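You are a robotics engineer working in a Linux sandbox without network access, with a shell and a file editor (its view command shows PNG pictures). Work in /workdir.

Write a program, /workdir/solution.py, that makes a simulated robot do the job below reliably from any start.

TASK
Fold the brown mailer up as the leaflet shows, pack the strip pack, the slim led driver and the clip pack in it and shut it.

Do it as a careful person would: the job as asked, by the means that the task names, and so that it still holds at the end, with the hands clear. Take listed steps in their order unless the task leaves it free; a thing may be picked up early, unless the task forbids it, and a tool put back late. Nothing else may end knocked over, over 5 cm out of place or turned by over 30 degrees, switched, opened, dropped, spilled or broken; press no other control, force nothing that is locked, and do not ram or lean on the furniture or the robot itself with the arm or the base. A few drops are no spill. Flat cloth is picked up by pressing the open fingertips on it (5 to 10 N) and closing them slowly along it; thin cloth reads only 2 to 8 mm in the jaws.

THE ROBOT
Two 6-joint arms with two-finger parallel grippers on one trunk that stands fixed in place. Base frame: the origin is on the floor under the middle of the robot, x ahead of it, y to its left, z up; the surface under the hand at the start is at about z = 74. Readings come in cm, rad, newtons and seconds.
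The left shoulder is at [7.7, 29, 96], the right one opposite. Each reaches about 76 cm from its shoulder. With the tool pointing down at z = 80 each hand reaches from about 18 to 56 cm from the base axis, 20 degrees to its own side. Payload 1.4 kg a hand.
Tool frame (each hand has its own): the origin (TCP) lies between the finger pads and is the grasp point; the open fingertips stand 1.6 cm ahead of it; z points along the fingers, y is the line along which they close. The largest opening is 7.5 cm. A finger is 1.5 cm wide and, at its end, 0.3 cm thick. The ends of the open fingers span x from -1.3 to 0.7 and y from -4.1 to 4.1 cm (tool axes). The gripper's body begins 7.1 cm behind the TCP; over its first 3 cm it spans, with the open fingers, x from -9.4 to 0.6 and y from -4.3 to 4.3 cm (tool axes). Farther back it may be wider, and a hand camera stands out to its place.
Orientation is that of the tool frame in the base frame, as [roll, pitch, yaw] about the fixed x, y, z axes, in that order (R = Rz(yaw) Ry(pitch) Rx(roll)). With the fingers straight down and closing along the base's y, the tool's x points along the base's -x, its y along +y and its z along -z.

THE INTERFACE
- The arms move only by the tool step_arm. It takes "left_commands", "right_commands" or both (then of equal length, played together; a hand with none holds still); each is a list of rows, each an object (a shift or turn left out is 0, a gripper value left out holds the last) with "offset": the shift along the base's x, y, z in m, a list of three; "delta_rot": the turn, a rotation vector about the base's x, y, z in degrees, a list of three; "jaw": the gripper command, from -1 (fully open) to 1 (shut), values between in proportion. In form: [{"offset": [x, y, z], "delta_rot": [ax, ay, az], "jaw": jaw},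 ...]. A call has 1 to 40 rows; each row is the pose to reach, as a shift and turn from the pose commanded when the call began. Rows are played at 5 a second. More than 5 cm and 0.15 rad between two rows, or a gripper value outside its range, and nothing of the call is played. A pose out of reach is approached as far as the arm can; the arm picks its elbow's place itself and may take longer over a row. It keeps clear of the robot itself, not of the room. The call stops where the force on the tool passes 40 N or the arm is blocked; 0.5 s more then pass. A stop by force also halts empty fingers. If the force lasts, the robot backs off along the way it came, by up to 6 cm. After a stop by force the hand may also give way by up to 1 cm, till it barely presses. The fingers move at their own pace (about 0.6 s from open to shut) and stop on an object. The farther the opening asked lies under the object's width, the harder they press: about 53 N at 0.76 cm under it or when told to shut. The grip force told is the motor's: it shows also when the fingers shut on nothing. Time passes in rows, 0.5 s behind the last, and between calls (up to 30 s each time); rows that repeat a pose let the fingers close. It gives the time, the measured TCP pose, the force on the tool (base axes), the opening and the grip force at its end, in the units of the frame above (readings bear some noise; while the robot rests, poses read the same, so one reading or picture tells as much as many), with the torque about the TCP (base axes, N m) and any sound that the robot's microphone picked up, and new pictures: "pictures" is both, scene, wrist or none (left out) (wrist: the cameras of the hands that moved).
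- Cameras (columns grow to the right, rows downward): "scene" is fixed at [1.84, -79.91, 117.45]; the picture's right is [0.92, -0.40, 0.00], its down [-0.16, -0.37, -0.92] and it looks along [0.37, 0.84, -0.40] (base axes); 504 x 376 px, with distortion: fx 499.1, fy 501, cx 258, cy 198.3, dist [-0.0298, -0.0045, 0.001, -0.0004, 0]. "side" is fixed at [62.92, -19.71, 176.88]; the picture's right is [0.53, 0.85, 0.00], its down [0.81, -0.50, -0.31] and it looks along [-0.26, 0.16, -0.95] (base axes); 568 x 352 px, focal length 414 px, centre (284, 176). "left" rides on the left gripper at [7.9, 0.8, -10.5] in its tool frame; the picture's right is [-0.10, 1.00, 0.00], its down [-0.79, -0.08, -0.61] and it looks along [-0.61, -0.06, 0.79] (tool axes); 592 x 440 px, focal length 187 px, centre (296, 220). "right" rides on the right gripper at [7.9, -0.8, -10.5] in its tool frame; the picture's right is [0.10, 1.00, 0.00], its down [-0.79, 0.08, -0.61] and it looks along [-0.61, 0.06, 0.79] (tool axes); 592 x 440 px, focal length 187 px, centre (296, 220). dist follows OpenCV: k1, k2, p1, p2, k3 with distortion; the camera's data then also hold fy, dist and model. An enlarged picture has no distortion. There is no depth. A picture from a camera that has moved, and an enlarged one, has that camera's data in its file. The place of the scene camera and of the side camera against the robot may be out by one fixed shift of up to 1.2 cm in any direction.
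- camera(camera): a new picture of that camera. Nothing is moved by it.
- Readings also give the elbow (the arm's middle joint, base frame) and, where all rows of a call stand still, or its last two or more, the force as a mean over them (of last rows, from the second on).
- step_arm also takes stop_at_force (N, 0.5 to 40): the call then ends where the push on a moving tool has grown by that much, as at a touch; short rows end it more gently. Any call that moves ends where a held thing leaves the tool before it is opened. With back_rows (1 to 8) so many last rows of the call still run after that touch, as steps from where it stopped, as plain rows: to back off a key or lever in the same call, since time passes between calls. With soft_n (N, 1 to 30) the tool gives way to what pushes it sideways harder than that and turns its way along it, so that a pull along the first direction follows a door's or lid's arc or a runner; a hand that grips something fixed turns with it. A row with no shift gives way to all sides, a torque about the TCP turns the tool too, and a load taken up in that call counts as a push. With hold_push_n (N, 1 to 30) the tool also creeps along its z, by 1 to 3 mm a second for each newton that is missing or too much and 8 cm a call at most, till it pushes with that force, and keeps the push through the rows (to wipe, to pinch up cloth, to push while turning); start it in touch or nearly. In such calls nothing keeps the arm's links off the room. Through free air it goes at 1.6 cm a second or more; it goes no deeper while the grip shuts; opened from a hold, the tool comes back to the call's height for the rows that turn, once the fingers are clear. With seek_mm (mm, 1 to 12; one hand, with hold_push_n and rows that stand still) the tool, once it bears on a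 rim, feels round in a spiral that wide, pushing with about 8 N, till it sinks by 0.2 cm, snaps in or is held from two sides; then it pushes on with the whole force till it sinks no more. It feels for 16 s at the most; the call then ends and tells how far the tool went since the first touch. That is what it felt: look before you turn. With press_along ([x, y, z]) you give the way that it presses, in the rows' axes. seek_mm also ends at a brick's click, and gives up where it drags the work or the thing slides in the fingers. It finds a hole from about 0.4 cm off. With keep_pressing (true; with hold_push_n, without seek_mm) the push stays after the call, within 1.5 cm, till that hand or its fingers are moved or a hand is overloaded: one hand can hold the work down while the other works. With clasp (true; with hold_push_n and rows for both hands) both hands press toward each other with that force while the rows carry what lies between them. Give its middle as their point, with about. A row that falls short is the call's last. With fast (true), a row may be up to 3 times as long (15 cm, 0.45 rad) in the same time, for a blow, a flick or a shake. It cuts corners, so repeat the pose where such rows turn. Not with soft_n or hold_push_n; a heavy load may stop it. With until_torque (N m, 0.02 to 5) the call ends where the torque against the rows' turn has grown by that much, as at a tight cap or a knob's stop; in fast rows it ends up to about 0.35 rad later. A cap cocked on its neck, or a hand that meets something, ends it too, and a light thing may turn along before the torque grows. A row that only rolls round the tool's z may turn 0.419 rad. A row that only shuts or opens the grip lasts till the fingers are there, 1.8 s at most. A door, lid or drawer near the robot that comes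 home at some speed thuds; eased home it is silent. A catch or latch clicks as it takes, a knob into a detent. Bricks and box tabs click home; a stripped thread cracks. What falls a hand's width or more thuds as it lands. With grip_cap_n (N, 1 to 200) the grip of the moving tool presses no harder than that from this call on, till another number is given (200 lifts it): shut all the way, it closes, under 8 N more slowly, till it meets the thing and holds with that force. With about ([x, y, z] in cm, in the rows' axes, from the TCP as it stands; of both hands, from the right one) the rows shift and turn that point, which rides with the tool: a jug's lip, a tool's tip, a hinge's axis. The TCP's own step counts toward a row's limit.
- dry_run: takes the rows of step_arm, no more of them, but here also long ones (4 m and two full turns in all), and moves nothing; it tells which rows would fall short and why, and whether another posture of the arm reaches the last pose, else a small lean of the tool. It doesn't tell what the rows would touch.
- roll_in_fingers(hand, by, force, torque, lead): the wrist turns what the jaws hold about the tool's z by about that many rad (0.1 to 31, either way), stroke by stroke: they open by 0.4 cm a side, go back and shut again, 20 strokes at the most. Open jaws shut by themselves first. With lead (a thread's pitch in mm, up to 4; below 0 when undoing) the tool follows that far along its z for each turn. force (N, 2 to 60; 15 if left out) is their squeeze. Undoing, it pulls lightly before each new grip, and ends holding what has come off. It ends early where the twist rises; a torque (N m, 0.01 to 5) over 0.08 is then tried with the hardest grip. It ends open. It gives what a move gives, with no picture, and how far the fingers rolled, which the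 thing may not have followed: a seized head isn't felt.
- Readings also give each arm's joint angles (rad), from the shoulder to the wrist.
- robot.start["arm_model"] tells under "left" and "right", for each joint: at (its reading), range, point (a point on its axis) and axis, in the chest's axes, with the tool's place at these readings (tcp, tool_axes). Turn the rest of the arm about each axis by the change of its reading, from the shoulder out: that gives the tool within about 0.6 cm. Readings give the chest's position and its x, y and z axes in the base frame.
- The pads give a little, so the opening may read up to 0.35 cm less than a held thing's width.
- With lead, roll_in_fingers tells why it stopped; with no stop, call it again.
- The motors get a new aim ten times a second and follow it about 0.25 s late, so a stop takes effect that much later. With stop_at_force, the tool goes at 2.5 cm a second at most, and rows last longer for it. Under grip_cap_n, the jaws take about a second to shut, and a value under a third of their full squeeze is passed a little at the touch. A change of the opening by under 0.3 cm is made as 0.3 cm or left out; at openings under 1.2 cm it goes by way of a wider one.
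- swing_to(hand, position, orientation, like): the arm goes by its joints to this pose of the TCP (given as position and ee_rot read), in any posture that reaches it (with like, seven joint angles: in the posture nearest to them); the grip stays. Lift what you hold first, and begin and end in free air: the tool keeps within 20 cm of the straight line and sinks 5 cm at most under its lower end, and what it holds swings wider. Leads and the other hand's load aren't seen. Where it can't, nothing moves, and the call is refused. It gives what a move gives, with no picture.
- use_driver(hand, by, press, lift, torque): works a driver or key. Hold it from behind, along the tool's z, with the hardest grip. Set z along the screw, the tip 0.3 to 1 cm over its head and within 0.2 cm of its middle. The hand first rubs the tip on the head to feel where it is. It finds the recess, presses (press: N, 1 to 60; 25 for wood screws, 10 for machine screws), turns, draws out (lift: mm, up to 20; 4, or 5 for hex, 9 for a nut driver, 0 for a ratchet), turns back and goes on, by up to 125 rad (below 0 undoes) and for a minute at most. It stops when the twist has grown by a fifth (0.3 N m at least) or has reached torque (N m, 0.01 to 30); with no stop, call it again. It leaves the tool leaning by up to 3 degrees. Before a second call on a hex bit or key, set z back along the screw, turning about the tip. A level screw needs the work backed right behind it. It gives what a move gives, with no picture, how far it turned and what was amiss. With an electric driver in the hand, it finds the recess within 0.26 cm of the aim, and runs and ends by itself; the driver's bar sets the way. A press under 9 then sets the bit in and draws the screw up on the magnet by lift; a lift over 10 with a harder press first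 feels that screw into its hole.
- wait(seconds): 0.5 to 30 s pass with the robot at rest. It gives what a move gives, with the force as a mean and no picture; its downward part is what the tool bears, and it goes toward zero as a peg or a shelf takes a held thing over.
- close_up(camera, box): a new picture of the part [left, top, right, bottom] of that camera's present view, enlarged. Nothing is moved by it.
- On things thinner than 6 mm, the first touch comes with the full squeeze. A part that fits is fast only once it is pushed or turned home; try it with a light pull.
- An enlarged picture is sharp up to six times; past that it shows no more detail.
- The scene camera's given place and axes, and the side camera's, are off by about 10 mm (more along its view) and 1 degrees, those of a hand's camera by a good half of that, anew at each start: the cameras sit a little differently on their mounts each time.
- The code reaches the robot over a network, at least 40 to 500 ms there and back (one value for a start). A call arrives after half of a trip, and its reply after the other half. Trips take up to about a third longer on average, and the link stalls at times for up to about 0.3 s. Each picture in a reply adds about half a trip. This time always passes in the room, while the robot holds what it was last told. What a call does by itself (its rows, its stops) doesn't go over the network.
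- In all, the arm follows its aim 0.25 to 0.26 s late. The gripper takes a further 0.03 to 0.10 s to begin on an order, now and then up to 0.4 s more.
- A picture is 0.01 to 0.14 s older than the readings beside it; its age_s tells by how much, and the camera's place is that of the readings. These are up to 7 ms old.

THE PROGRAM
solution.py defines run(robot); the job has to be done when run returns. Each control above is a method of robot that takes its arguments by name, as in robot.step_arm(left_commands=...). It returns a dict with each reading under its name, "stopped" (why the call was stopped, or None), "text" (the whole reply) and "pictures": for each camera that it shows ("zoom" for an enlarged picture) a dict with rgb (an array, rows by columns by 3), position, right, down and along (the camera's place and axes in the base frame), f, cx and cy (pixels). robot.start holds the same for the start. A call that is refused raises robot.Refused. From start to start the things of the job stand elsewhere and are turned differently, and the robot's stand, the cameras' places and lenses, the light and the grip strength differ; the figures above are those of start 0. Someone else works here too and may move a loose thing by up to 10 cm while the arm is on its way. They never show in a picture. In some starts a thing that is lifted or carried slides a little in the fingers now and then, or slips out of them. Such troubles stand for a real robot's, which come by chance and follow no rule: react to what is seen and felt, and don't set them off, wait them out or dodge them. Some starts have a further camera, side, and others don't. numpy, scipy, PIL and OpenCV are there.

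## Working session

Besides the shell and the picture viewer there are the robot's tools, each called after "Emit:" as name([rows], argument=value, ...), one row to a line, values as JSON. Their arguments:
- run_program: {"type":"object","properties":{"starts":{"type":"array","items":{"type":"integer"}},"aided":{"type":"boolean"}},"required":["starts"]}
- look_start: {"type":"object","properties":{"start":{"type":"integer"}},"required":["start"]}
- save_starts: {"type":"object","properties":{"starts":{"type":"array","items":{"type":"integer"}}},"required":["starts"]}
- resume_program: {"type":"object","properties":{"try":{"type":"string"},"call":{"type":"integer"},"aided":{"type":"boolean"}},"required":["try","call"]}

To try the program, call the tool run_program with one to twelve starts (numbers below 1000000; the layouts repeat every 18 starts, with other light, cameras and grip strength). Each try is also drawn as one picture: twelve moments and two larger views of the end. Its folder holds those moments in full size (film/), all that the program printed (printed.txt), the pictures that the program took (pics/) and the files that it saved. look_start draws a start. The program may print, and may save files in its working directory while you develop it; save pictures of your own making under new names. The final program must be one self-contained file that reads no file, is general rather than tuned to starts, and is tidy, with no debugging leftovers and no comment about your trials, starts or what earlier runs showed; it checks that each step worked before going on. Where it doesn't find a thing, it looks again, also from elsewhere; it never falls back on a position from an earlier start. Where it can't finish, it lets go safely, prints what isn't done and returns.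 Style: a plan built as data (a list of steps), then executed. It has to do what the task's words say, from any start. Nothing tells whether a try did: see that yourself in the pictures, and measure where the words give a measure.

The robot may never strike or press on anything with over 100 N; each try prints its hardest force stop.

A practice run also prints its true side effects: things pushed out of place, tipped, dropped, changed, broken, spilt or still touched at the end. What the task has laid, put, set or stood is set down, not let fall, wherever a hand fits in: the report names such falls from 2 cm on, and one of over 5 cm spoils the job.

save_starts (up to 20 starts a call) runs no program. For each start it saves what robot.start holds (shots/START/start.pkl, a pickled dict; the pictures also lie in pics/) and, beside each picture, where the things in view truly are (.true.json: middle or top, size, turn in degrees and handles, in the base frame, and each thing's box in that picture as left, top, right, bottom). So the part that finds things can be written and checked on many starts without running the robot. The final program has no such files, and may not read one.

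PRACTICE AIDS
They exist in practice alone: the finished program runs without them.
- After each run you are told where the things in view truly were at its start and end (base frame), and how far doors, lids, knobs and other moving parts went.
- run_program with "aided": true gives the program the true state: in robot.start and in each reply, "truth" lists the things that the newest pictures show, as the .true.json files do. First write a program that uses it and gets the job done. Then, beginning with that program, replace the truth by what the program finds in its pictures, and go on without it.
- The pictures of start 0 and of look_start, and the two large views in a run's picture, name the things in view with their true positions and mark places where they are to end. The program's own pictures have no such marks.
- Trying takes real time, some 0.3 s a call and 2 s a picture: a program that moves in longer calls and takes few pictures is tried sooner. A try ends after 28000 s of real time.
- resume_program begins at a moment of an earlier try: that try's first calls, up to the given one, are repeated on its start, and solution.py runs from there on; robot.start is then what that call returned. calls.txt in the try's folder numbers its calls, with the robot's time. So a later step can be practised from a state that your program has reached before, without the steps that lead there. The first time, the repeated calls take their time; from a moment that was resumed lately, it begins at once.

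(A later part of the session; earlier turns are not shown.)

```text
truly, at the end (base frame, cm): brown mailer middle [40.7, 0.6, 74.1], turned -86.0 degrees; strip pack middle [37.8, -0.1, 75.1], turned 96.0 degrees; slim led driver middle [43.7, 3.0, 75.2], turned 98.0 degrees; clip pack middle [43.6, -3.7, 75.1], turned -175.0 degrees; brown mailer left wall top middle [40.0, 10.1, 80.8], turned to 90.9 degrees (shut 90.0, open 0.0); brown mailer right wall top middle [41.3, -8.9, 80.8], turned to 91.0 degrees (shut 90.0, open 0.0); brown mailer left front ear middle [36.7, 9.8, 77.4], turned to 89.5 degrees (shut 90.0, open 0.0); brown mailer right front ear middle [38.0, -9.2, 77.4], turned to 89.5 degrees (shut 90.0, open 0.0); brown mailer left outer wall middle [40.0, 10.4, 77.5], turned to 89.6 degrees (shut 90.0, open 0.0); brown mailer right outer wall middle [41.4, -9.3, 77.5], turned to 89.6 degrees (shut 90.0, open 0.0); brown mailer left lid wing middle [40.2, 8.8, 78.2], turned to 99.0 degrees (shut 90.0, open 0.0); brown mailer left inner wall middle [40.1, 9.7, 77.5], turned to 88.5 degrees (shut 90.0, open 0.0); brown mailer right lid wing middle [41.3, -7.6, 78.2], turned to 102.9 degrees (shut 90.0, open 0.0); brown mailer right inner wall middle [41.3, -8.6, 77.5], turned to 88.4 degrees (shut 90.0, open 0.0); brown mailer left back ear middle [43.2, 10.3, 77.3], turned to 89.5 degrees (shut 90.0, open 0.0); brown mailer right back ear middle [44.5, -8.7, 77.3], turned to 89.5 degrees (shut 90.0, open 0.0)
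truly, parts that move: brown mailer left front ear turns from 90 (shut) to 0 (open) degrees: -0 at the start, -0 to 172 on the way, 89.5 at the end; brown mailer right outer wall turns from 90 (shut) to 0 (open) degrees: -0 at the start, -0.1 to 90.4 on the way, 89.6 at the end; brown mailer right wall top turns from 90 (shut) to 0 (open) degrees: 0 at the start, 0 to 99.6 on the way, 91 at the end; brown mailer right inner wall turns from 90 (shut) to 0 (open) degrees: 0 at the start, 0 to 103.1 on the way, 88.4 at the end; brown mailer right back ear turns from 90 (shut) to 0 (open) degrees: 0 at the start, -79.2 to 172 on the way, 89.5 at the end; brown mailer right front ear turns from 90 (shut) to 0 (open) degrees: -0 at the start, -0 to 172 on the way, 89.5 at the end; brown mailer front wall turns from 90 (shut) to 0 (open) degrees: 0 at the start, 0 to 89.5 on the way, 89.2 at the end; brown mailer left outer wall turns from 90 (shut) to 0 (open) degrees: -0 at the start, -0 to 90.4 on the way, 89.6 at the end

start 1026: the program ran to its end; ended at 673 s after 403 calls; force stops 0; side effects: none; picture: runs/113_start1026/film.png
truly, at the start (base frame, cm): brown mailer middle [33.6, -1.9, 74.1], turned -111.0 degrees; strip pack middle [27.7, -34.5, 74.8], turned 35.0 degrees; brown mailer inside top [34.0, -2.0, 74.3], turned -111.0 degrees; slim led driver middle [47.9, 38.7, 74.9], turned -11.0 degrees; clip pack middle [51.9, 13.1, 74.8], turned -64.0 degrees; brown mailer right outer wall middle [28.9, -14.2, 74.1], turned to -0.0 degrees (shut 90.0, open 0.0); brown mailer right back ear middle [37.8, -16.4, 74.1], turned to 0.0 degrees (shut 90.0, open 0.0); brown mailer right wall top middle [27.6, -17.7, 74.1], turned to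 0.0 degrees (shut 90.0, open 0.0); brown mailer back wall middle [42.2, -5.2, 74.1], turned to -0.0 degrees (shut 90.0, open 0.0); brown mailer right front ear middle [20.8, -10.0, 74.1], turned to -0.0 degrees (shut 90.0, open 0.0); brown mailer right inner wall middle [26.3, -21.1, 74.1], turned to 0.0 degrees (shut 90.0, open 0.0); brown mailer left front ear middle [29.3, 12.7, 74.1], turned to -0.0 degrees (shut 90.0, open 0.0); brown mailer front wall middle [25.0, 1.4, 74.1], turned to 0.0 degrees (shut 90.0, open 0.0); brown mailer left wall top middle [39.6, 13.9, 74.1], turned to 0.0 degrees (shut 90.0, open 0.0); brown mailer left outer wall middle [38.3, 10.5, 74.1], turned to -0.0 degrees (shut 90.0, open 0.0); brown mailer left inner wall middle [40.8, 17.3, 74.1], turned to 0.0 degrees (shut 90.0, open 0.0)
truly, at the end (base frame, cm): brown mailer middle [40.6, 0.0, 74.1], turned -89.0 degrees; strip pack middle [37.5, -0.2, 75.1], turned 92.0 degrees; brown mailer inside top [41.0, 0.0, 74.3], turned -89.0 degrees; slim led driver middle [43.4, 2.3, 75.2], turned -86.0 degrees; clip pack middle [43.2, -4.5, 75.1], turned 2.0 degrees; brown mailer right wall top middle [40.8, -9.5, 80.8], turned to 92.5 degrees (shut 90.0, open 0.0); brown mailer left wall top middle [40.3, 9.5, 80.8], turned to 91.6 degrees (shut 90.0, open 0.0); brown mailer right front ear middle [37.5, -9.6, 77.4], turned to 89.5 degrees (shut 90.0, open 0.0); brown mailer left front ear middle [37.0, 9.4, 77.4], turned to 89.5 degrees (shut 90.0, open 0.0); brown mailer right outer wall middle [40.8, -9.9, 77.5], turned to 89.6 degrees (shut 90.0, open 0.0); brown mailer left outer wall middle [40.3, 9.8, 77.5], turned to 89.6 degrees (shut 90.0, open 0.0); brown mailer right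 lid wing middle [40.8, -8.2, 78.2], turned to 103.0 degrees (shut 90.0, open 0.0); brown mailer right inner wall middle [40.8, -9.2, 77.5], turned to 86.9 degrees (shut 90.0, open 0.0); brown mailer left lid wing middle [40.5, 8.3, 78.2], turned to 98.9 degrees (shut 90.0, open 0.0); brown mailer left inner wall middle [40.4, 9.1, 77.5], turned to 87.7 degrees (shut 90.0, open 0.0); brown mailer left back ear middle [43.5, 9.6, 77.3], turned to 89.5 degrees (shut 90.0, open 0.0)
truly, parts that move: brown mailer right outer wall turns from 90 (shut) to 0 (open) degrees: -0 at the start, -0.1 to 90.4 on the way, 89.6 at the end; brown mailer right back ear turns from 90 (shut) to 0 (open) degrees: 0 at the start, -79.2 to 172 on the way, 89.5 at the end; brown mailer right wall top turns from 90 (shut) to 0 (open) degrees: 0 at the start, 0 to 99.6 on the way, 92.5 at the end; brown mailer back wall turns from 90 (shut) to 0 (open) degrees: -0 at the start, -0 to 162.1 on the way, 91.1 at the end; brown mailer right front ear turns from 90 (shut) to 0 (open) degrees: -0 at the start, -0 to 172 on the way, 89.5 at the end; brown mailer right inner wall turns from 90 (shut) to 0 (open) degrees: 0 at the start, 0 to 109.3 on the way, 86.9 at the end; brown mailer left front ear turns from 90 (shut) to 0 (open) degrees: -0 at the start, -0 to 172 on the way, 89.5 at the end; brown mailer front wall turns from 90 (shut) to 0 (open) degrees: 0 at the start, 0 to 90.9 on the way, 89.2 at the end

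start 1027: the program ran to its end; ended at 739 s after 448 calls; force stops 0; side effects: none; picture: runs/113_start1027/film.png
truly, at the start (base frame, cm): brown mailer middle [30.1, -14.0, 74.1], turned -104.0 degrees; strip pack middle [37.5, -46.3, 74.8], turned 55.0 degrees; brown mailer inside top [30.5, -14.1, 74.3], turned -104.0 degrees; slim led driver middle [35.8, 26.4, 74.9], turned -6.0 degrees; clip pack middle [61.2, 10.2, 74.8], turned 31.0 degrees; brown mailer left front ear middle [24.1, -0.1, 74.1], turned to -0.0 degrees (shut 90.0, open 0.0); brown mailer left wall top middle [34.1, 2.4, 74.1], turned to 0.0 degrees (shut 90.0, open 0.0); brown mailer left outer wall middle [33.2, -1.2, 74.1], turned to -0.0 degrees (shut 90.0, open 0.0); brown mailer left inner wall middle [35.0, 5.9, 74.1], turned to 0.0 degrees (shut 90.0, open 0.0); brown mailer right outer wall middle [27.0, -26.8, 74.1], turned to -0.0 degrees (shut 90.0, open 0.0); brown mailer right back ear middle [36.1, -28.0, 74.1], turned to 0.0 degrees (shut 90.0, open 0.0); brown mailer right wall top middle [26.1, -30.4, 74.1], turned to 0.0 degrees (shut 90.0, open 0.0); brown mailer back wall middle [39.1, -16.2, 74.1], turned to -0.0 degrees (shut 90.0, open 0.0); brown mailer right inner wall middle [25.3, -34.0, 74.1], turned to 0.0 degrees (shut 90.0, open 0.0); brown mailer front wall middle [21.2, -11.8, 74.1], turned to 0.0 degrees (shut 90.0, open 0.0); brown mailer right front ear middle [18.4, -23.7, 74.1], turned to -0.0 degrees (shut 90.0, open 0.0)
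truly, at the end (base frame, cm): brown mailer middle [39.6, 0.3, 74.1], turned -88.0 degrees; strip pack middle [36.5, 0.0, 75.1], turned 93.0 degrees; brown mailer inside top [40.0, 0.3, 74.3], turned -88.0 degrees; slim led driver middle [42.7, 2.6, 75.2], turned -86.0 degrees; clip pack middle [41.9, -4.2, 75.1], turned 2.0 degrees; brown mailer left wall top middle [39.2, 9.8, 80.8], turned to 92.8 degrees (shut 90.0, open 0.0); brown mailer right wall top middle [40.0, -9.2, 80.8], turned to 92.0 degrees (shut 90.0, open 0.0); brown mailer left front ear middle [35.9, 9.7, 77.4], turned to 89.5 degrees (shut 90.0, open 0.0); brown mailer right front ear middle [36.7, -9.3, 77.4], turned to 89.5 degrees (shut 90.0, open 0.0); brown mailer left outer wall middle [39.2, 10.1, 77.5], turned to 89.6 degrees (shut 90.0, open 0.0); brown mailer right outer wall middle [40.0, -9.6, 77.5], turned to 89.6 degrees (shut 90.0, open 0.0); brown mailer left lid wing middle [39.4, 8.6, 78.2], turned to 98.9 degrees (shut 90.0, open 0.0); brown mailer left inner wall middle [39.3, 9.4, 77.5], turned to 86.6 degrees (shut 90.0, open 0.0); brown mailer right lid wing middle [40.0, -7.8, 78.2], turned to 102.8 degrees (shut 90.0, open 0.0); brown mailer right inner wall middle [40.0, -8.8, 77.5], turned to 87.4 degrees (shut 90.0, open 0.0); brown mailer left back ear middle [42.4, 9.9, 77.3], turned to 89.5 degrees (shut 90.0, open 0.0)
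truly, parts that move: brown mailer left front ear turns from 90 (shut) to 0 (open) degrees: -0 at the start, -0 to 172 on the way, 89.5 at the end; brown mailer left wall top turns from 90 (shut) to 0 (open) degrees: 0 at the start, 0 to 98.9 on the way, 92.8 at the end; brown mailer left outer wall turns from 90 (shut) to 0 (open) degrees: -0 at the start, -0 to 90.4 on the way, 89.6 at the end; brown mailer left inner wall turns from 90 (shut) to 0 (open) degrees: 0 at the start, 0 to 109.5 on the way, 86.6 at the end; brown mailer right outer wall turns from 90 (shut) to 0 (open) degrees: -0 at the start, -0.2 to 90.4 on the way, 89.6 at the end; brown mailer right back ear turns from 90 (shut) to 0 (open) degrees: 0 at the start, -79.4 to 172 on the way, 89.5 at the end; brown mailer right wall top turns from 90 (shut) to 0 (open) degrees: 0 at the start, 0 to 99.7 on the way, 92 at the end; brown mailer back wall turns from 90 (shut) to 0 (open) degrees: -0 at the start, -0 to 162 on the way, 91.1 at the end

start 1028: the program ran to its end; ended at 667 s after 400 calls; force stops 0; side effects: none; picture: runs/113_start1028/film.png
truly, at the start (base frame, cm): brown mailer middle [36.3, 6.1, 74.1], turned -97.0 degrees; strip pack middle [26.1, -25.4, 74.8], turned -113.0 degrees; brown mailer inside top [36.7, 6.0, 74.3], turned -97.0 degrees; slim led driver middle [41.5, 39.9, 74.9], turned -89.0 degrees; clip pack middle [58.9, 34.8, 74.8], turned 174.0 degrees; brown mailer left inner wall middle [38.7, 26.5, 74.1], turned to 0.0 degrees (shut 90.0, open 0.0); brown mailer left wall top middle [38.3, 22.9, 74.1], turned to 0.0 degrees (shut 90.0, open 0.0); brown mailer left outer wall middle [37.8, 19.2, 74.1], turned to -0.0 degrees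 (shut 90.0, open 0.0); brown mailer left front ear middle [28.7, 19.2, 74.1], turned to -0.0 degrees (shut 90.0, open 0.0); brown mailer right front ear middle [25.9, -4.9, 74.1], turned to -0.0 degrees (shut 90.0, open 0.0); brown mailer left back ear middle [46.8, 17.1, 74.1], turned to 0.0 degrees (shut 90.0, open 0.0); brown mailer right outer wall middle [34.8, -7.0, 74.1], turned to -0.0 degrees (shut 90.0, open 0.0); brown mailer right wall top middle [34.4, -10.7, 74.1], turned to 0.0 degrees (shut 90.0, open 0.0); brown mailer front wall middle [27.2, 7.1, 74.1], turned to 0.0 degrees (shut 90.0, open 0.0); brown mailer right inner wall middle [34.0, -14.3, 74.1], turned to 0.0 degrees (shut 90.0, open 0.0); brown mailer right back ear middle [44.0, -7.0, 74.1], turned to 0.0 degrees (shut 90.0, open 0.0)
truly, at the end (base frame, cm): brown mailer middle [40.7, -0.3, 74.1], turned -88.0 degrees; strip pack middle [37.8, -0.8, 75.1], turned -87.0 degrees; brown mailer inside top [41.1, -0.3, 74.3], turned -88.0 degrees; slim led driver middle [43.6, 2.2, 75.2], turned 97.0 degrees; brown mailer left wall top middle [40.3, 9.2, 80.8], turned to 92.1 degrees (shut 90.0, open 0.0); brown mailer right wall top middle [41.1, -9.8, 80.8], turned to 91.4 degrees (shut 90.0, open 0.0); brown mailer right front ear middle [37.8, -9.9, 77.4], turned to 89.5 degrees (shut 90.0, open 0.0); brown mailer left front ear middle [37.0, 9.1, 77.4], turned to 89.5 degrees (shut 90.0, open 0.0); brown mailer left lid wing middle [40.5, 8.0, 78.2], turned to 99.1 degrees (shut 90.0, open 0.0); brown mailer left outer wall middle [40.3, 9.6, 77.5], turned to 89.6 degrees (shut 90.0, open 0.0); brown mailer right outer wall middle [41.1, -10.1, 77.5], turned to 89.6 degrees (shut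 90.0, open 0.0); brown mailer right lid wing middle [41.1, -8.4, 78.2], turned to 102.8 degrees (shut 90.0, open 0.0); brown mailer left inner wall middle [40.3, 8.9, 77.5], turned to 87.3 degrees (shut 90.0, open 0.0); brown mailer right inner wall middle [41.1, -9.4, 77.5], turned to 88.0 degrees (shut 90.0, open 0.0); brown mailer left back ear middle [43.5, 9.4, 77.3], turned to 89.5 degrees (shut 90.0, open 0.0); brown mailer lid middle [40.7, -0.3, 80.6], turned to 91.2 degrees (shut 90.0, open 0.0)
truly, parts that move: brown mailer left inner wall turns from 90 (shut) to 0 (open) degrees: 0 at the start, 0 to 99.7 on the way, 87.3 at the end; brown mailer left wall top turns from 90 (shut) to 0 (open) degrees: 0 at the start, 0 to 99.7 on the way, 92.1 at the end; brown mailer left outer wall turns from 90 (shut) to 0 (open) degrees: -0 at the start, -0 to 90.4 on the way, 89.6 at the end; brown mailer left front ear turns from 90 (shut) to 0 (open) degrees: -0 at the start, -0 to 172 on the way, 89.5 at the end; brown mailer right front ear turns from 90 (shut) to 0 (open) degrees: -0 at the start, -0 to 172 on the way, 89.5 at the end; brown mailer left back ear turns from 90 (shut) to 0 (open) degrees: 0 at the start, -78.9 to 168.5 on the way, 89.5 at the end; brown mailer right outer wall turns from 90 (shut) to 0 (open) degrees: -0 at the start, -0.1 to 90.4 on the way, 89.6 at the end; brown mailer right wall top turns from 90 (shut) to 0 (open) degrees: 0 at the start, 0 to 99.5 on the way, 91.4 at the end
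STOPPED shut the lid Trouble('the lid did not stay shut')

start 1029: the program ran to its end; ended at 828 s after 473 calls; force stops 0; side effects: none; picture: runs/113_start1029/film.png
truly, at the start (base frame, cm): brown mailer middle [26.8, -10.4, 74.1], turned -112.0 degrees; strip pack middle [27.2, -47.9, 74.8], turned 175.0 degrees; brown mailer inside top [27.2, -10.5, 74.3], turned -112.0 degrees; slim led driver middle [25.6, 18.3, 74.9], turned 8.0 degrees; clip pack middle [52.5, -0.6, 74.8], turned -145.0 degrees; brown mailer left outer wall middle [31.8, 1.8, 74.1], turned to -0.0 degrees (shut 90.0, open 0.0); brown mailer left front ear middle [22.9, 4.3, 74.1], turned to -0.0 degrees (shut 90.0, open 0.0); brown mailer left wall top middle [33.2, 5.2, 74.1], turned to 0.0 degrees (shut 90.0, open 0.0); brown mailer left inner wall middle [34.6, 8.6, 74.1], turned to 0.0 degrees (shut 90.0, open 0.0); brown mailer left back ear middle [39.8, -2.6, 74.1], turned to 0.0 degrees (shut 90.0, open 0.0); brown mailer front wall middle [18.3, -6.9, 74.1], turned to 0.0 degrees (shut 90.0, open 0.0); brown mailer right back ear middle [30.6, -25.1, 74.1], turned to 0.0 degrees (shut 90.0, open 0.0); brown mailer back wall middle [35.4, -13.9, 74.1], turned to -0.0 degrees (shut 90.0, open 0.0); brown mailer right outer wall middle [21.8, -22.6, 74.1], turned to -0.0 degrees (shut 90.0, open 0.0); brown mailer right lid wing middle [39.6, -27.7, 74.1], turned to 0.0 degrees (shut 90.0, open 0.0); brown mailer right wall top middle [20.4, -26.0, 74.1], turned to 0.0 degrees (shut 90.0, open 0.0)
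truly, at the end (base frame, cm): brown mailer middle [41.2, -0.4, 74.1], turned -89.0 degrees; strip pack middle [38.1, -0.6, 75.1], turned -88.0 degrees; brown mailer inside top [41.6, -0.4, 74.3], turned -89.0 degrees; slim led driver middle [44.7, 2.1, 75.2], turned -88.0 degrees; clip pack middle [44.0, -4.6, 75.1], turned -178.0 degrees; brown mailer right wall top middle [41.4, -9.9, 80.8], turned to 91.7 degrees (shut 90.0, open 0.0); brown mailer left wall top middle [41.1, 9.1, 80.8], turned to 92.0 degrees (shut 90.0, open 0.0); brown mailer left front ear middle [37.8, 9.1, 77.4], turned to 89.5 degrees (shut 90.0, open 0.0); brown mailer right outer wall middle [41.4, -10.2, 77.5], turned to 89.6 degrees (shut 90.0, open 0.0); brown mailer left outer wall middle [41.1, 9.5, 77.5], turned to 89.6 degrees (shut 90.0, open 0.0); brown mailer right lid wing middle [41.4, -8.5, 78.2], turned to 102.9 degrees (shut 90.0, open 0.0); brown mailer right inner wall middle [41.4, -9.5, 77.5], turned to 87.7 degrees (shut 90.0, open 0.0); brown mailer left lid wing middle [41.2, 7.9, 78.2], turned to 99.7 degrees (shut 90.0, open 0.0); brown mailer left inner wall middle [41.1, 8.8, 77.5], turned to 87.4 degrees (shut 90.0, open 0.0); brown mailer right back ear middle [44.6, -9.8, 77.3], turned to 89.5 degrees (shut 90.0, open 0.0); brown mailer left back ear middle [44.3, 9.2, 77.3], turned to 89.5 degrees (shut 90.0, open 0.0)
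truly, parts that move: brown mailer left outer wall turns from 90 (shut) to 0 (open) degrees: -0 at the start, -0 to 90.4 on the way, 89.6 at the end; brown mailer left front ear turns from 90 (shut) to 0 (open) degrees: -0 at the start, -0 to 172 on the way, 89.5 at the end; brown mailer left wall top turns from 90 (shut) to 0 (open) degrees: 0 at the start, 0 to 99.7 on the way, 92 at the end; brown mailer left inner wall turns from 90 (shut) to 0 (open) degrees: 0 at the start, 0 to 110 on the way, 87.4 at the end; brown mailer left back ear turns from 90 (shut) to 0 (open) degrees: 0 at the start, -78.4 to 172 on the way, 89.5 at the end; brown mailer front wall turns from 90 (shut) to 0 (open) degrees: 0 at the start, 0 to 90.4 on the way, 89.2 at the end; brown mailer right back ear turns from 90 (shut) to 0 (open) degrees: 0 at the start, -79.6 to 172 on the way, 89.5 at the end; brown mailer back wall turns from 90 (shut) to 0 (open) degrees: -0 at the start, -0 to 161.4 on the way, 91.1 at the end

start 1030: the program ran to its end; ended at 768 s after 473 calls; force stops 0; side effects: none; picture: runs/113_start1030/film.png
truly, at the start (base frame, cm): brown mailer middle [27.7, 2.2, 74.1], turned -91.0 degrees; strip pack middle [37.5, -27.1, 74.8], turned -171.0 degrees; brown mailer inside top [28.1, 2.1, 74.3], turned -91.0 degrees; slim led driver middle [44.5, 20.0, 74.9], turned 38.0 degrees; clip pack middle [22.7, 30.9, 74.8], turned 17.0 degrees; brown mailer left inner wall middle [28.2, 22.7, 74.1], turned to 0.0 degrees (shut 90.0, open 0.0); brown mailer left wall top middle [28.2, 19.0, 74.1], turned to 0.0 degrees (shut 90.0, open 0.0); brown mailer right outer wall middle [27.4, -11.0, 74.1], turned to -0.0 degrees (shut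 90.0, open 0.0); brown mailer left outer wall middle [28.1, 15.4, 74.1], turned to -0.0 degrees (shut 90.0, open 0.0); brown mailer left back ear middle [37.1, 14.1, 74.1], turned to 0.0 degrees (shut 90.0, open 0.0); brown mailer right front ear middle [18.3, -9.7, 74.1], turned to -0.0 degrees (shut 90.0, open 0.0); brown mailer right wall top middle [27.3, -14.7, 74.1], turned to 0.0 degrees (shut 90.0, open 0.0); brown mailer front wall middle [18.5, 2.4, 74.1], turned to 0.0 degrees (shut 90.0, open 0.0); brown mailer right back ear middle [36.5, -10.2, 74.1], turned to 0.0 degrees (shut 90.0, open 0.0); brown mailer back wall middle [37.0, 1.9, 74.1], turned to -0.0 degrees (shut 90.0, open 0.0); brown mailer right inner wall middle [27.2, -18.3, 74.1], turned to 0.0 degrees (shut 90.0, open 0.0)
truly, at the end (base frame, cm): brown mailer middle [40.4, 0.0, 74.1], turned -87.0 degrees; strip pack middle [37.6, -0.2, 75.1], turned -86.0 degrees; slim led driver middle [43.4, 2.4, 75.2], turned -87.0 degrees; clip pack middle [43.0, -4.6, 75.1], turned 3.0 degrees; brown mailer left wall top middle [39.9, 9.5, 80.8], turned to 92.3 degrees (shut 90.0, open 0.0); brown mailer right wall top middle [40.9, -9.5, 80.8], turned to 91.4 degrees (shut 90.0, open 0.0); brown mailer left front ear middle [36.6, 9.3, 77.4], turned to 89.5 degrees (shut 90.0, open 0.0); brown mailer right front ear middle [37.6, -9.7, 77.4], turned to 89.5 degrees (shut 90.0, open 0.0); brown mailer left outer wall middle [39.9, 9.8, 77.5], turned to 89.6 degrees (shut 90.0, open 0.0); brown mailer right outer wall middle [40.9, -9.8, 77.5], turned to 89.6 degrees (shut 90.0, open 0.0); brown mailer left lid wing middle [40.1, 8.3, 78.2], turned to 99.2 degrees (shut 90.0, open 0.0); brown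 mailer left inner wall middle [39.9, 9.1, 77.5], turned to 87.1 degrees (shut 90.0, open 0.0); brown mailer right lid wing middle [40.9, -8.1, 78.2], turned to 102.9 degrees (shut 90.0, open 0.0); brown mailer right inner wall middle [40.9, -9.1, 77.5], turned to 88.0 degrees (shut 90.0, open 0.0); brown mailer left back ear middle [43.1, 9.7, 77.3], turned to 89.5 degrees (shut 90.0, open 0.0); brown mailer lid middle [40.4, 0.0, 80.6], turned to 91.2 degrees (shut 90.0, open 0.0)
truly, parts that move: brown mailer left inner wall turns from 90 (shut) to 0 (open) degrees: 0 at the start, 0 to 109.9 on the way, 87.1 at the end; brown mailer left wall top turns from 90 (shut) to 0 (open) degrees: 0 at the start, 0 to 99.6 on the way, 92.3 at the end; brown mailer right outer wall turns from 90 (shut) to 0 (open) degrees: -0 at the start, -0.1 to 90.4 on the way, 89.6 at the end; brown mailer left outer wall turns from 90 (shut) to 0 (open) degrees: -0 at the start, -0 to 90.4 on the way, 89.6 at the end; brown mailer left back ear turns from 90 (shut) to 0 (open) degrees: 0 at the start, -78.9 to 168.1 on the way, 89.5 at the end; brown mailer right front ear turns from 90 (shut) to 0 (open) degrees: -0 at the start, -0 to 172 on the way, 89.5 at the end; brown mailer right wall top turns from 90 (shut) to 0 (open) degrees: 0 at the start, 0 to 99.6 on the way, 91.4 at the end; brown mailer front wall turns from 90 (shut) to 0 (open) degrees: 0 at the start, 0 to 90.2 on the way, 89.2 at the end

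start 1031: the program ran to its end; ended at 747 s after 420 calls; force stops 0; side effects: none; picture: runs/113_start1031/film.png
truly, at the start (base frame, cm): brown mailer middle [41.8, -4.1, 74.1], turned -106.0 degrees; strip pack middle [42.8, -33.8, 74.8], turned 23.0 degrees; brown mailer inside top [42.2, -4.2, 74.3], turned -106.0 degrees; slim led driver middle [33.1, 26.8, 74.9], turned -162.0 degrees; clip pack middle [62.6, 29.7, 74.8], turned -39.0 degrees; brown mailer right front ear middle [29.6, -13.1, 74.1], turned to -0.0 degrees (shut 90.0, open 0.0); brown mailer front wall middle [33.0, -1.4, 74.1], turned to 0.0 degrees (shut 90.0, open 0.0); brown mailer right outer wall middle [38.1, -16.7, 74.1], turned to -0.0 degrees (shut 90.0, open 0.0); brown mailer left front ear middle [36.5, 10.2, 74.1], turned to -0.0 degrees (shut 90.0, open 0.0); brown mailer right wall top middle [37.0, -20.3, 74.1], turned to 0.0 degrees (shut 90.0, open 0.0); brown mailer left inner wall middle [47.6, 15.6, 74.1], turned to 0.0 degrees (shut 90.0, open 0.0); brown mailer left wall top middle [46.6, 12.1, 74.1], turned to 0.0 degrees (shut 90.0, open 0.0); brown mailer right inner wall middle [36.0, -23.7, 74.1], turned to 0.0 degrees (shut 90.0, open 0.0); brown mailer left outer wall middle [45.5, 8.6, 74.1], turned to -0.0 degrees (shut 90.0, open 0.0); brown mailer right back ear middle [47.1, -18.3, 74.1], turned to 0.0 degrees (shut 90.0, open 0.0); brown mailer back wall middle [50.7, -6.7, 74.1], turned to -0.0 degrees (shut 90.0, open 0.0)
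truly, at the end (base frame, cm): brown mailer middle [41.2, -0.2, 74.1], turned -88.0 degrees; strip pack middle [38.2, -0.5, 75.1], turned 95.0 degrees; brown mailer inside top [41.6, -0.2, 74.3], turned -88.0 degrees; slim led driver middle [44.4, 2.3, 75.2], turned 95.0 degrees; clip pack middle [43.8, -4.5, 75.1], turned 3.0 degrees; brown mailer right wall top middle [41.7, -9.7, 80.8], turned to 92.2 degrees (shut 90.0, open 0.0); brown mailer left wall top middle [40.8, 9.3, 80.8], turned to 91.2 degrees (shut 90.0, open 0.0); brown mailer right front ear middle [38.4, -9.8, 77.4], turned to 89.5 degrees (shut 90.0, open 0.0); brown mailer left front ear middle [37.5, 9.2, 77.4], turned to 89.5 degrees (shut 90.0, open 0.0); brown mailer right outer wall middle [41.7, -10.0, 77.5], turned to 89.6 degrees (shut 90.0, open 0.0); brown mailer left outer wall middle [40.8, 9.7, 77.5], turned to 89.6 degrees (shut 90.0, open 0.0); brown mailer right lid wing middle [41.7, -8.3, 78.2], turned to 103.0 degrees (shut 90.0, open 0.0); brown mailer right inner wall middle [41.6, -9.3, 77.5], turned to 87.2 degrees (shut 90.0, open 0.0); brown mailer left lid wing middle [41.0, 8.1, 78.2], turned to 99.7 degrees (shut 90.0, open 0.0); brown mailer left inner wall middle [40.9, 8.9, 77.5], turned to 88.2 degrees (shut 90.0, open 0.0); brown mailer left back ear middle [44.0, 9.5, 77.3], turned to 89.5 degrees (shut 90.0, open 0.0)
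truly, parts that move: brown mailer right front ear turns from 90 (shut) to 0 (open) degrees: -0 at the start, -0 to 172 on the way, 89.5 at the end; brown mailer front wall turns from 90 (shut) to 0 (open) degrees: 0 at the start, 0 to 90.5 on the way, 89.2 at the end; brown mailer right outer wall turns from 90 (shut) to 0 (open) degrees: -0 at the start, -0 to 90.4 on the way, 89.6 at the end; brown mailer left front ear turns from 90 (shut) to 0 (open) degrees: -0 at the start, -0 to 172 on the way, 89.5 at the end; brown mailer right wall top turns from 90 (shut) to 0 (open) degrees: 0 at the start, 0 to 99.2 on the way, 92.2 at the end; brown mailer left inner wall turns from 90 (shut) to 0 (open) degrees: 0 at the start, 0 to 104.1 on the way, 88.2 at the end; brown mailer left wall top turns from 90 (shut) to 0 (open) degrees: 0 at the start, 0 to 99.7 on the way, 91.2 at the end; brown mailer right inner wall turns from 90 (shut) to 0 (open) degrees: 0 at the start, 0 to 101.7 on the way, 87.2 at the end
```

```bash
cd /workdir && ./R 113; tail -22 runs/113_start1028/log.txt | cut -c1-200; grep -H "LOOK shut_lid" runs/10[0-9]*/log.txt runs/113*/log.txt | sed 's/.*runs.//; s/.log.txt: *LOOK shut_lid:[0-9]*//' | awk '{print}' | cut -c1-90 | tail -70; ls runs/113_start1028/pics | tail -6
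```

```text
113_start1028 STOPPED shut the lid Trouble('the lid did not stay shut')
set the strip pack aside   usual 21;  113/1021:36
set the clip pack aside    usual 20;  113/1030:47
raise the back wall        usual 48;  113/1022:74 113/1023:57 113/1027:60 113/1028:57 113/1029:74
pack the strip pack        usual 28;  113/1029:61
pack the slim led driver   usual 21;  113/1030:41
pack the clip pack         usual 21;  113/1021:61
shut the lid               usual 16;  113/1030:19
#379 623s fold_wing:1822/grip:747 L[5.2 4.2 13.4] lag[-0.2 -0.1 0.2] F[0 1 2] w0.77 box[-0.4 -0.1 1.3] Lwing=172
#380 626s leave_wing:1828 R[4.1 15.3 16.2] lag[-0.1 -0.1 0.1] F[-1 -1 -2] w5.17 box[-0.4 -0.1 1.0] Rwing=103 sl[43.8 2.2 75.2 97.0 0.0]
#381 629s leave_wing:1828 L[4.1 15.4 16.1] lag[-0.1 0.0 -0.0] F[4 2 -2] w5.17 Lwing=100 st[38.4 -0.7 75.1 -88.0 0.0] sl[44.2 2.1 75.2 95.0 0.0] cl[43.3 -4.8 75.1 -179.0 0.0]
#382 632s fold_wings:1839 L[-7.0 14.9 20.9] lag[-0.0 -0.1 -0.1] F[4 0 1] w5.17 R[-7.1 14.8 20.9] lag[-0.1 -0.2 -0.1] F[2 1 1] w5.17 
  LOOK fold_wings:1840 0.2s err[0.12 0.10 0.03] back 90/90 lid 0/-1 tuck 57/59 Lwing 99/100 Rwing 103/103 
=== call 385, 634 s: shut the lid
#386 637s shut_lid:1847 L[6.8 1.4 4.0] lag[0.1 -0.1 -0.0] F[5 -1 -3] w0.00 
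#387 641s shut_lid:1850 R[5.6 -3.1 21.6] lag[-0.1 -0.1 0.1] F[-6 4 -1] w4.58 
#388 645s shut_lid:1851 R[-1.6 -3.4 13.8] lag[0.2 -0.4 0.4] F[-3 3 2] w5.80g2 lid=32 tuck=96
#389 647s shut_lid:1858 L[6.6 1.5 4.0] lag[0.0 -0.0 -0.0] F[-1 0 -1] w0.00 R[-2.2 -3.2 12.4] lag[-0.2 -0.2 0.1] F[3 -3 4] w5.03g2 lid=44 tuck=101 st[38.1 -0.8 75.1 -88.0 0.0] sl[43.9 2.1 75.2 96.0 0.0
#390 648s shut_lid:1858 L[6.7 1.5 4.0] lag[0.1 -0.0 -0.1] F[1 -1 -1] w0.00 R[-2.2 -3.1 11.4] lag[-0.6 -0.3 -0.1] F[1 -3 3] w4.39g2 lid=51 tuck=110
#391 649s shut_lid:1858 L[6.9 1.5 4.0] lag[0.3 -0.0 -0.0] F[5 -2 -2] w0.00 R[-2.1 -3.0 10.7] lag[-1.0 -0.3 -0.3] F[-1 -2 1] w4.34 lid=56 tuck=113 st[38.4 -0.8 75.1 -87.0 0.0] sl[44.2 2.1 75.2 96.0 0.0
#392 650s shut_lid:1858 L[6.9 1.5 4.0] lag[0.6 -0.0 -0.0] F[7 -1 -1] w0.00 R[-2.1 -3.0 10.3] lag[-1.2 -0.3 -0.3] F[-1 -4 3] w4.36g2 lid=58 tuck=115
#393 652s shut_lid:1858 L[6.9 1.5 4.0] lag[0.8 -0.0 -0.0] F[8 1 -2] w0.00 R[-2.1 -2.8 9.3] lag[-1.3 -0.1 -0.4] F[-6 -1 6] w4.52g8 box[0.4 -0.0 2.1] lid=64 cl[43.6 -4.8 75.1 -177.0 0.0]
#394 653s shut_lid:1858 L[6.9 1.6 4.0] lag[1.1 0.0 -0.0] F[9 -2 -2] w0.00 R[-2.3 -2.8 8.6] lag[-1.2 -0.0 -0.5] F[-7 1 3] w4.71g9 box[0.3 0.0 2.5] lid=68
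#395 660s shut_lid:1863 R[-4.7 -3.4 6.7] lag[0.9 -0.4 0.6] F[0 0 9] w7.44 box[-0.3 0.1 2.1] lid=91 tuck=88 st[37.9 -0.8 75.1 -87.0 0.0] sl[43.6 2.2 75.2 97.0 0.0] cl[42.9 -4.8 75.1 -177.0 0.0]
#396 662s shut_lid:1865 R[-5.3 -3.0 12.8] lag[0.0 0.0 -0.2] F[0 -0 -2] w7.44 box[-0.4 0.1 2.1] 
#397 664s shut_lid:1866 L[8.1 9.5 12.0] lag[0.0 0.1 -0.2] F[1 -0 -1] w0.00 box[-0.4 0.1 2.1] 
#398 667s shut_lid:1867 L[-6.9 14.8 21.0] lag[0.1 -0.2 0.0] F[3 1 1] w0.00 R[-6.8 15.1 20.9] lag[0.2 0.1 -0.1] F[4 -0 2] w7.44 box[-0.4 0.1 2.1] 
  LOOK shut_lid:1869 1.1s err[0.05 0.08 -0.04] lid 85/91 
STOPPED shut the lid Trouble('the lid did not stay shut')
final {'Linner': 87, 'Ltop': 92, 'Louter': 90, 'Lfe': 90, 'Rfe': 90, 'Lbe': 90, 'Router': 90, 'Rtop': 91, 'front': 89, 'Rinner': 88, 'Rbe': 90, 'back': 91, 'Rwing': 103, 'Lwing': 99, 'lid': 91, 'tuck'
103_start59 0.7s err[0.18 0.04 0.09] lid 94/91 
103_start60 0.8s err[0.01 -0.04 0.21] lid 94/91 
103_start61 0.6s err[-0.01 0.04 0.01] lid 94/91 
103_start62 0.7s err[0.03 0.05 0.16] lid 94/91 
103_start63 0.6s err[0.19 -0.03 -0.07] lid 94/91 
103_start64 0.7s err[0.05 0.00 0.15] lid 94/91 
103_start65 0.7s err[0.27 -0.09 0.20] lid 94/91 
103_start66 0.7s err[0.03 -0.01 -0.11] lid 94/91 
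103_start67 0.6s err[0.03 -0.02 -0.12] lid 94/91 
103_start68 0.7s err[-0.04 0.08 0.04] lid 94/91 
105_start69 0.8s err[0.03 0.00 0.07] lid 94/91 
105_start70 0.7s err[-0.01 0.06 0.09] lid 94/91 
105_start71 0.8s err[0.07 -0.00 -0.09] lid 94/91 
105_start72 0.8s err[0.02 0.04 0.09] lid 94/91 
105_start73 0.7s err[0.07 -0.06 -0.01] lid 94/91 
105_start74 0.6s err[0.04 0.02 0.15] lid 94/91 
105_start75 0.8s err[0.02 -0.09 -0.09] lid 94/91 
105_start76 0.8s err[0.06 0.04 0.05] lid 94/91 
105_start77 0.8s err[0.18 0.04 0.17] lid 94/91 
105_start78 0.7s err[0.04 -0.01 0.24] lid 94/91 
109_start148078 1.1s err[0.12 0.07 0.08] lid 94/91 
109_start245809 0.9s err[0.07 -0.06 -0.06] lid 93/91 
109_start377250 0.9s err[0.05 -0.02 0.07] lid 94/91 
109_start46 1.1s err[0.06 -0.01 0.19] lid 94/91 
109_start513666 1.1s err[0.03 -0.00 0.03] lid 94/91 
109_start604411 1.2s err[-0.02 0.08 -0.20] lid 94/91 
109_start820937 1.1s err[0.10 -0.06 0.03] lid 94/91 
109_start99321 1.2s err[0.10 -0.09 0.18] lid 94/91 
113_start1020 0.7s err[-0.03 0.04 0.06] lid 94/91 
113_start1021 0.7s err[-0.03 0.02 -0.09] lid 94/91 
113_start1022 0.7s err[0.13 0.02 -0.04] lid 94/91 
113_start1023 0.9s err[0.12 0.02 0.12] lid 94/91 
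113_start1024 0.9s err[0.04 0.05 -0.26] lid 94/91 
113_start1025 1.1s err[0.09 0.05 0.08] lid 94/91 
113_start1026 1.2s err[0.06 0.01 0.30] lid 94/91 
113_start1027 1.1s err[0.07 0.00 0.08] lid 94/91 
113_start1028 1.1s err[0.05 0.08 -0.04] lid 85/91 
113_start1029 0.7s err[0.04 -0.11 -0.05] lid 94/91 
113_start1030 1.0s err[0.05 0.06 -0.07] lid 94/91 
113_start1031 0.9s err[0.08 -0.04 0.05] lid 94/91 
430_right.json
430_right.png
446_left.json
446_left.png
447_right.json
447_right.png
```

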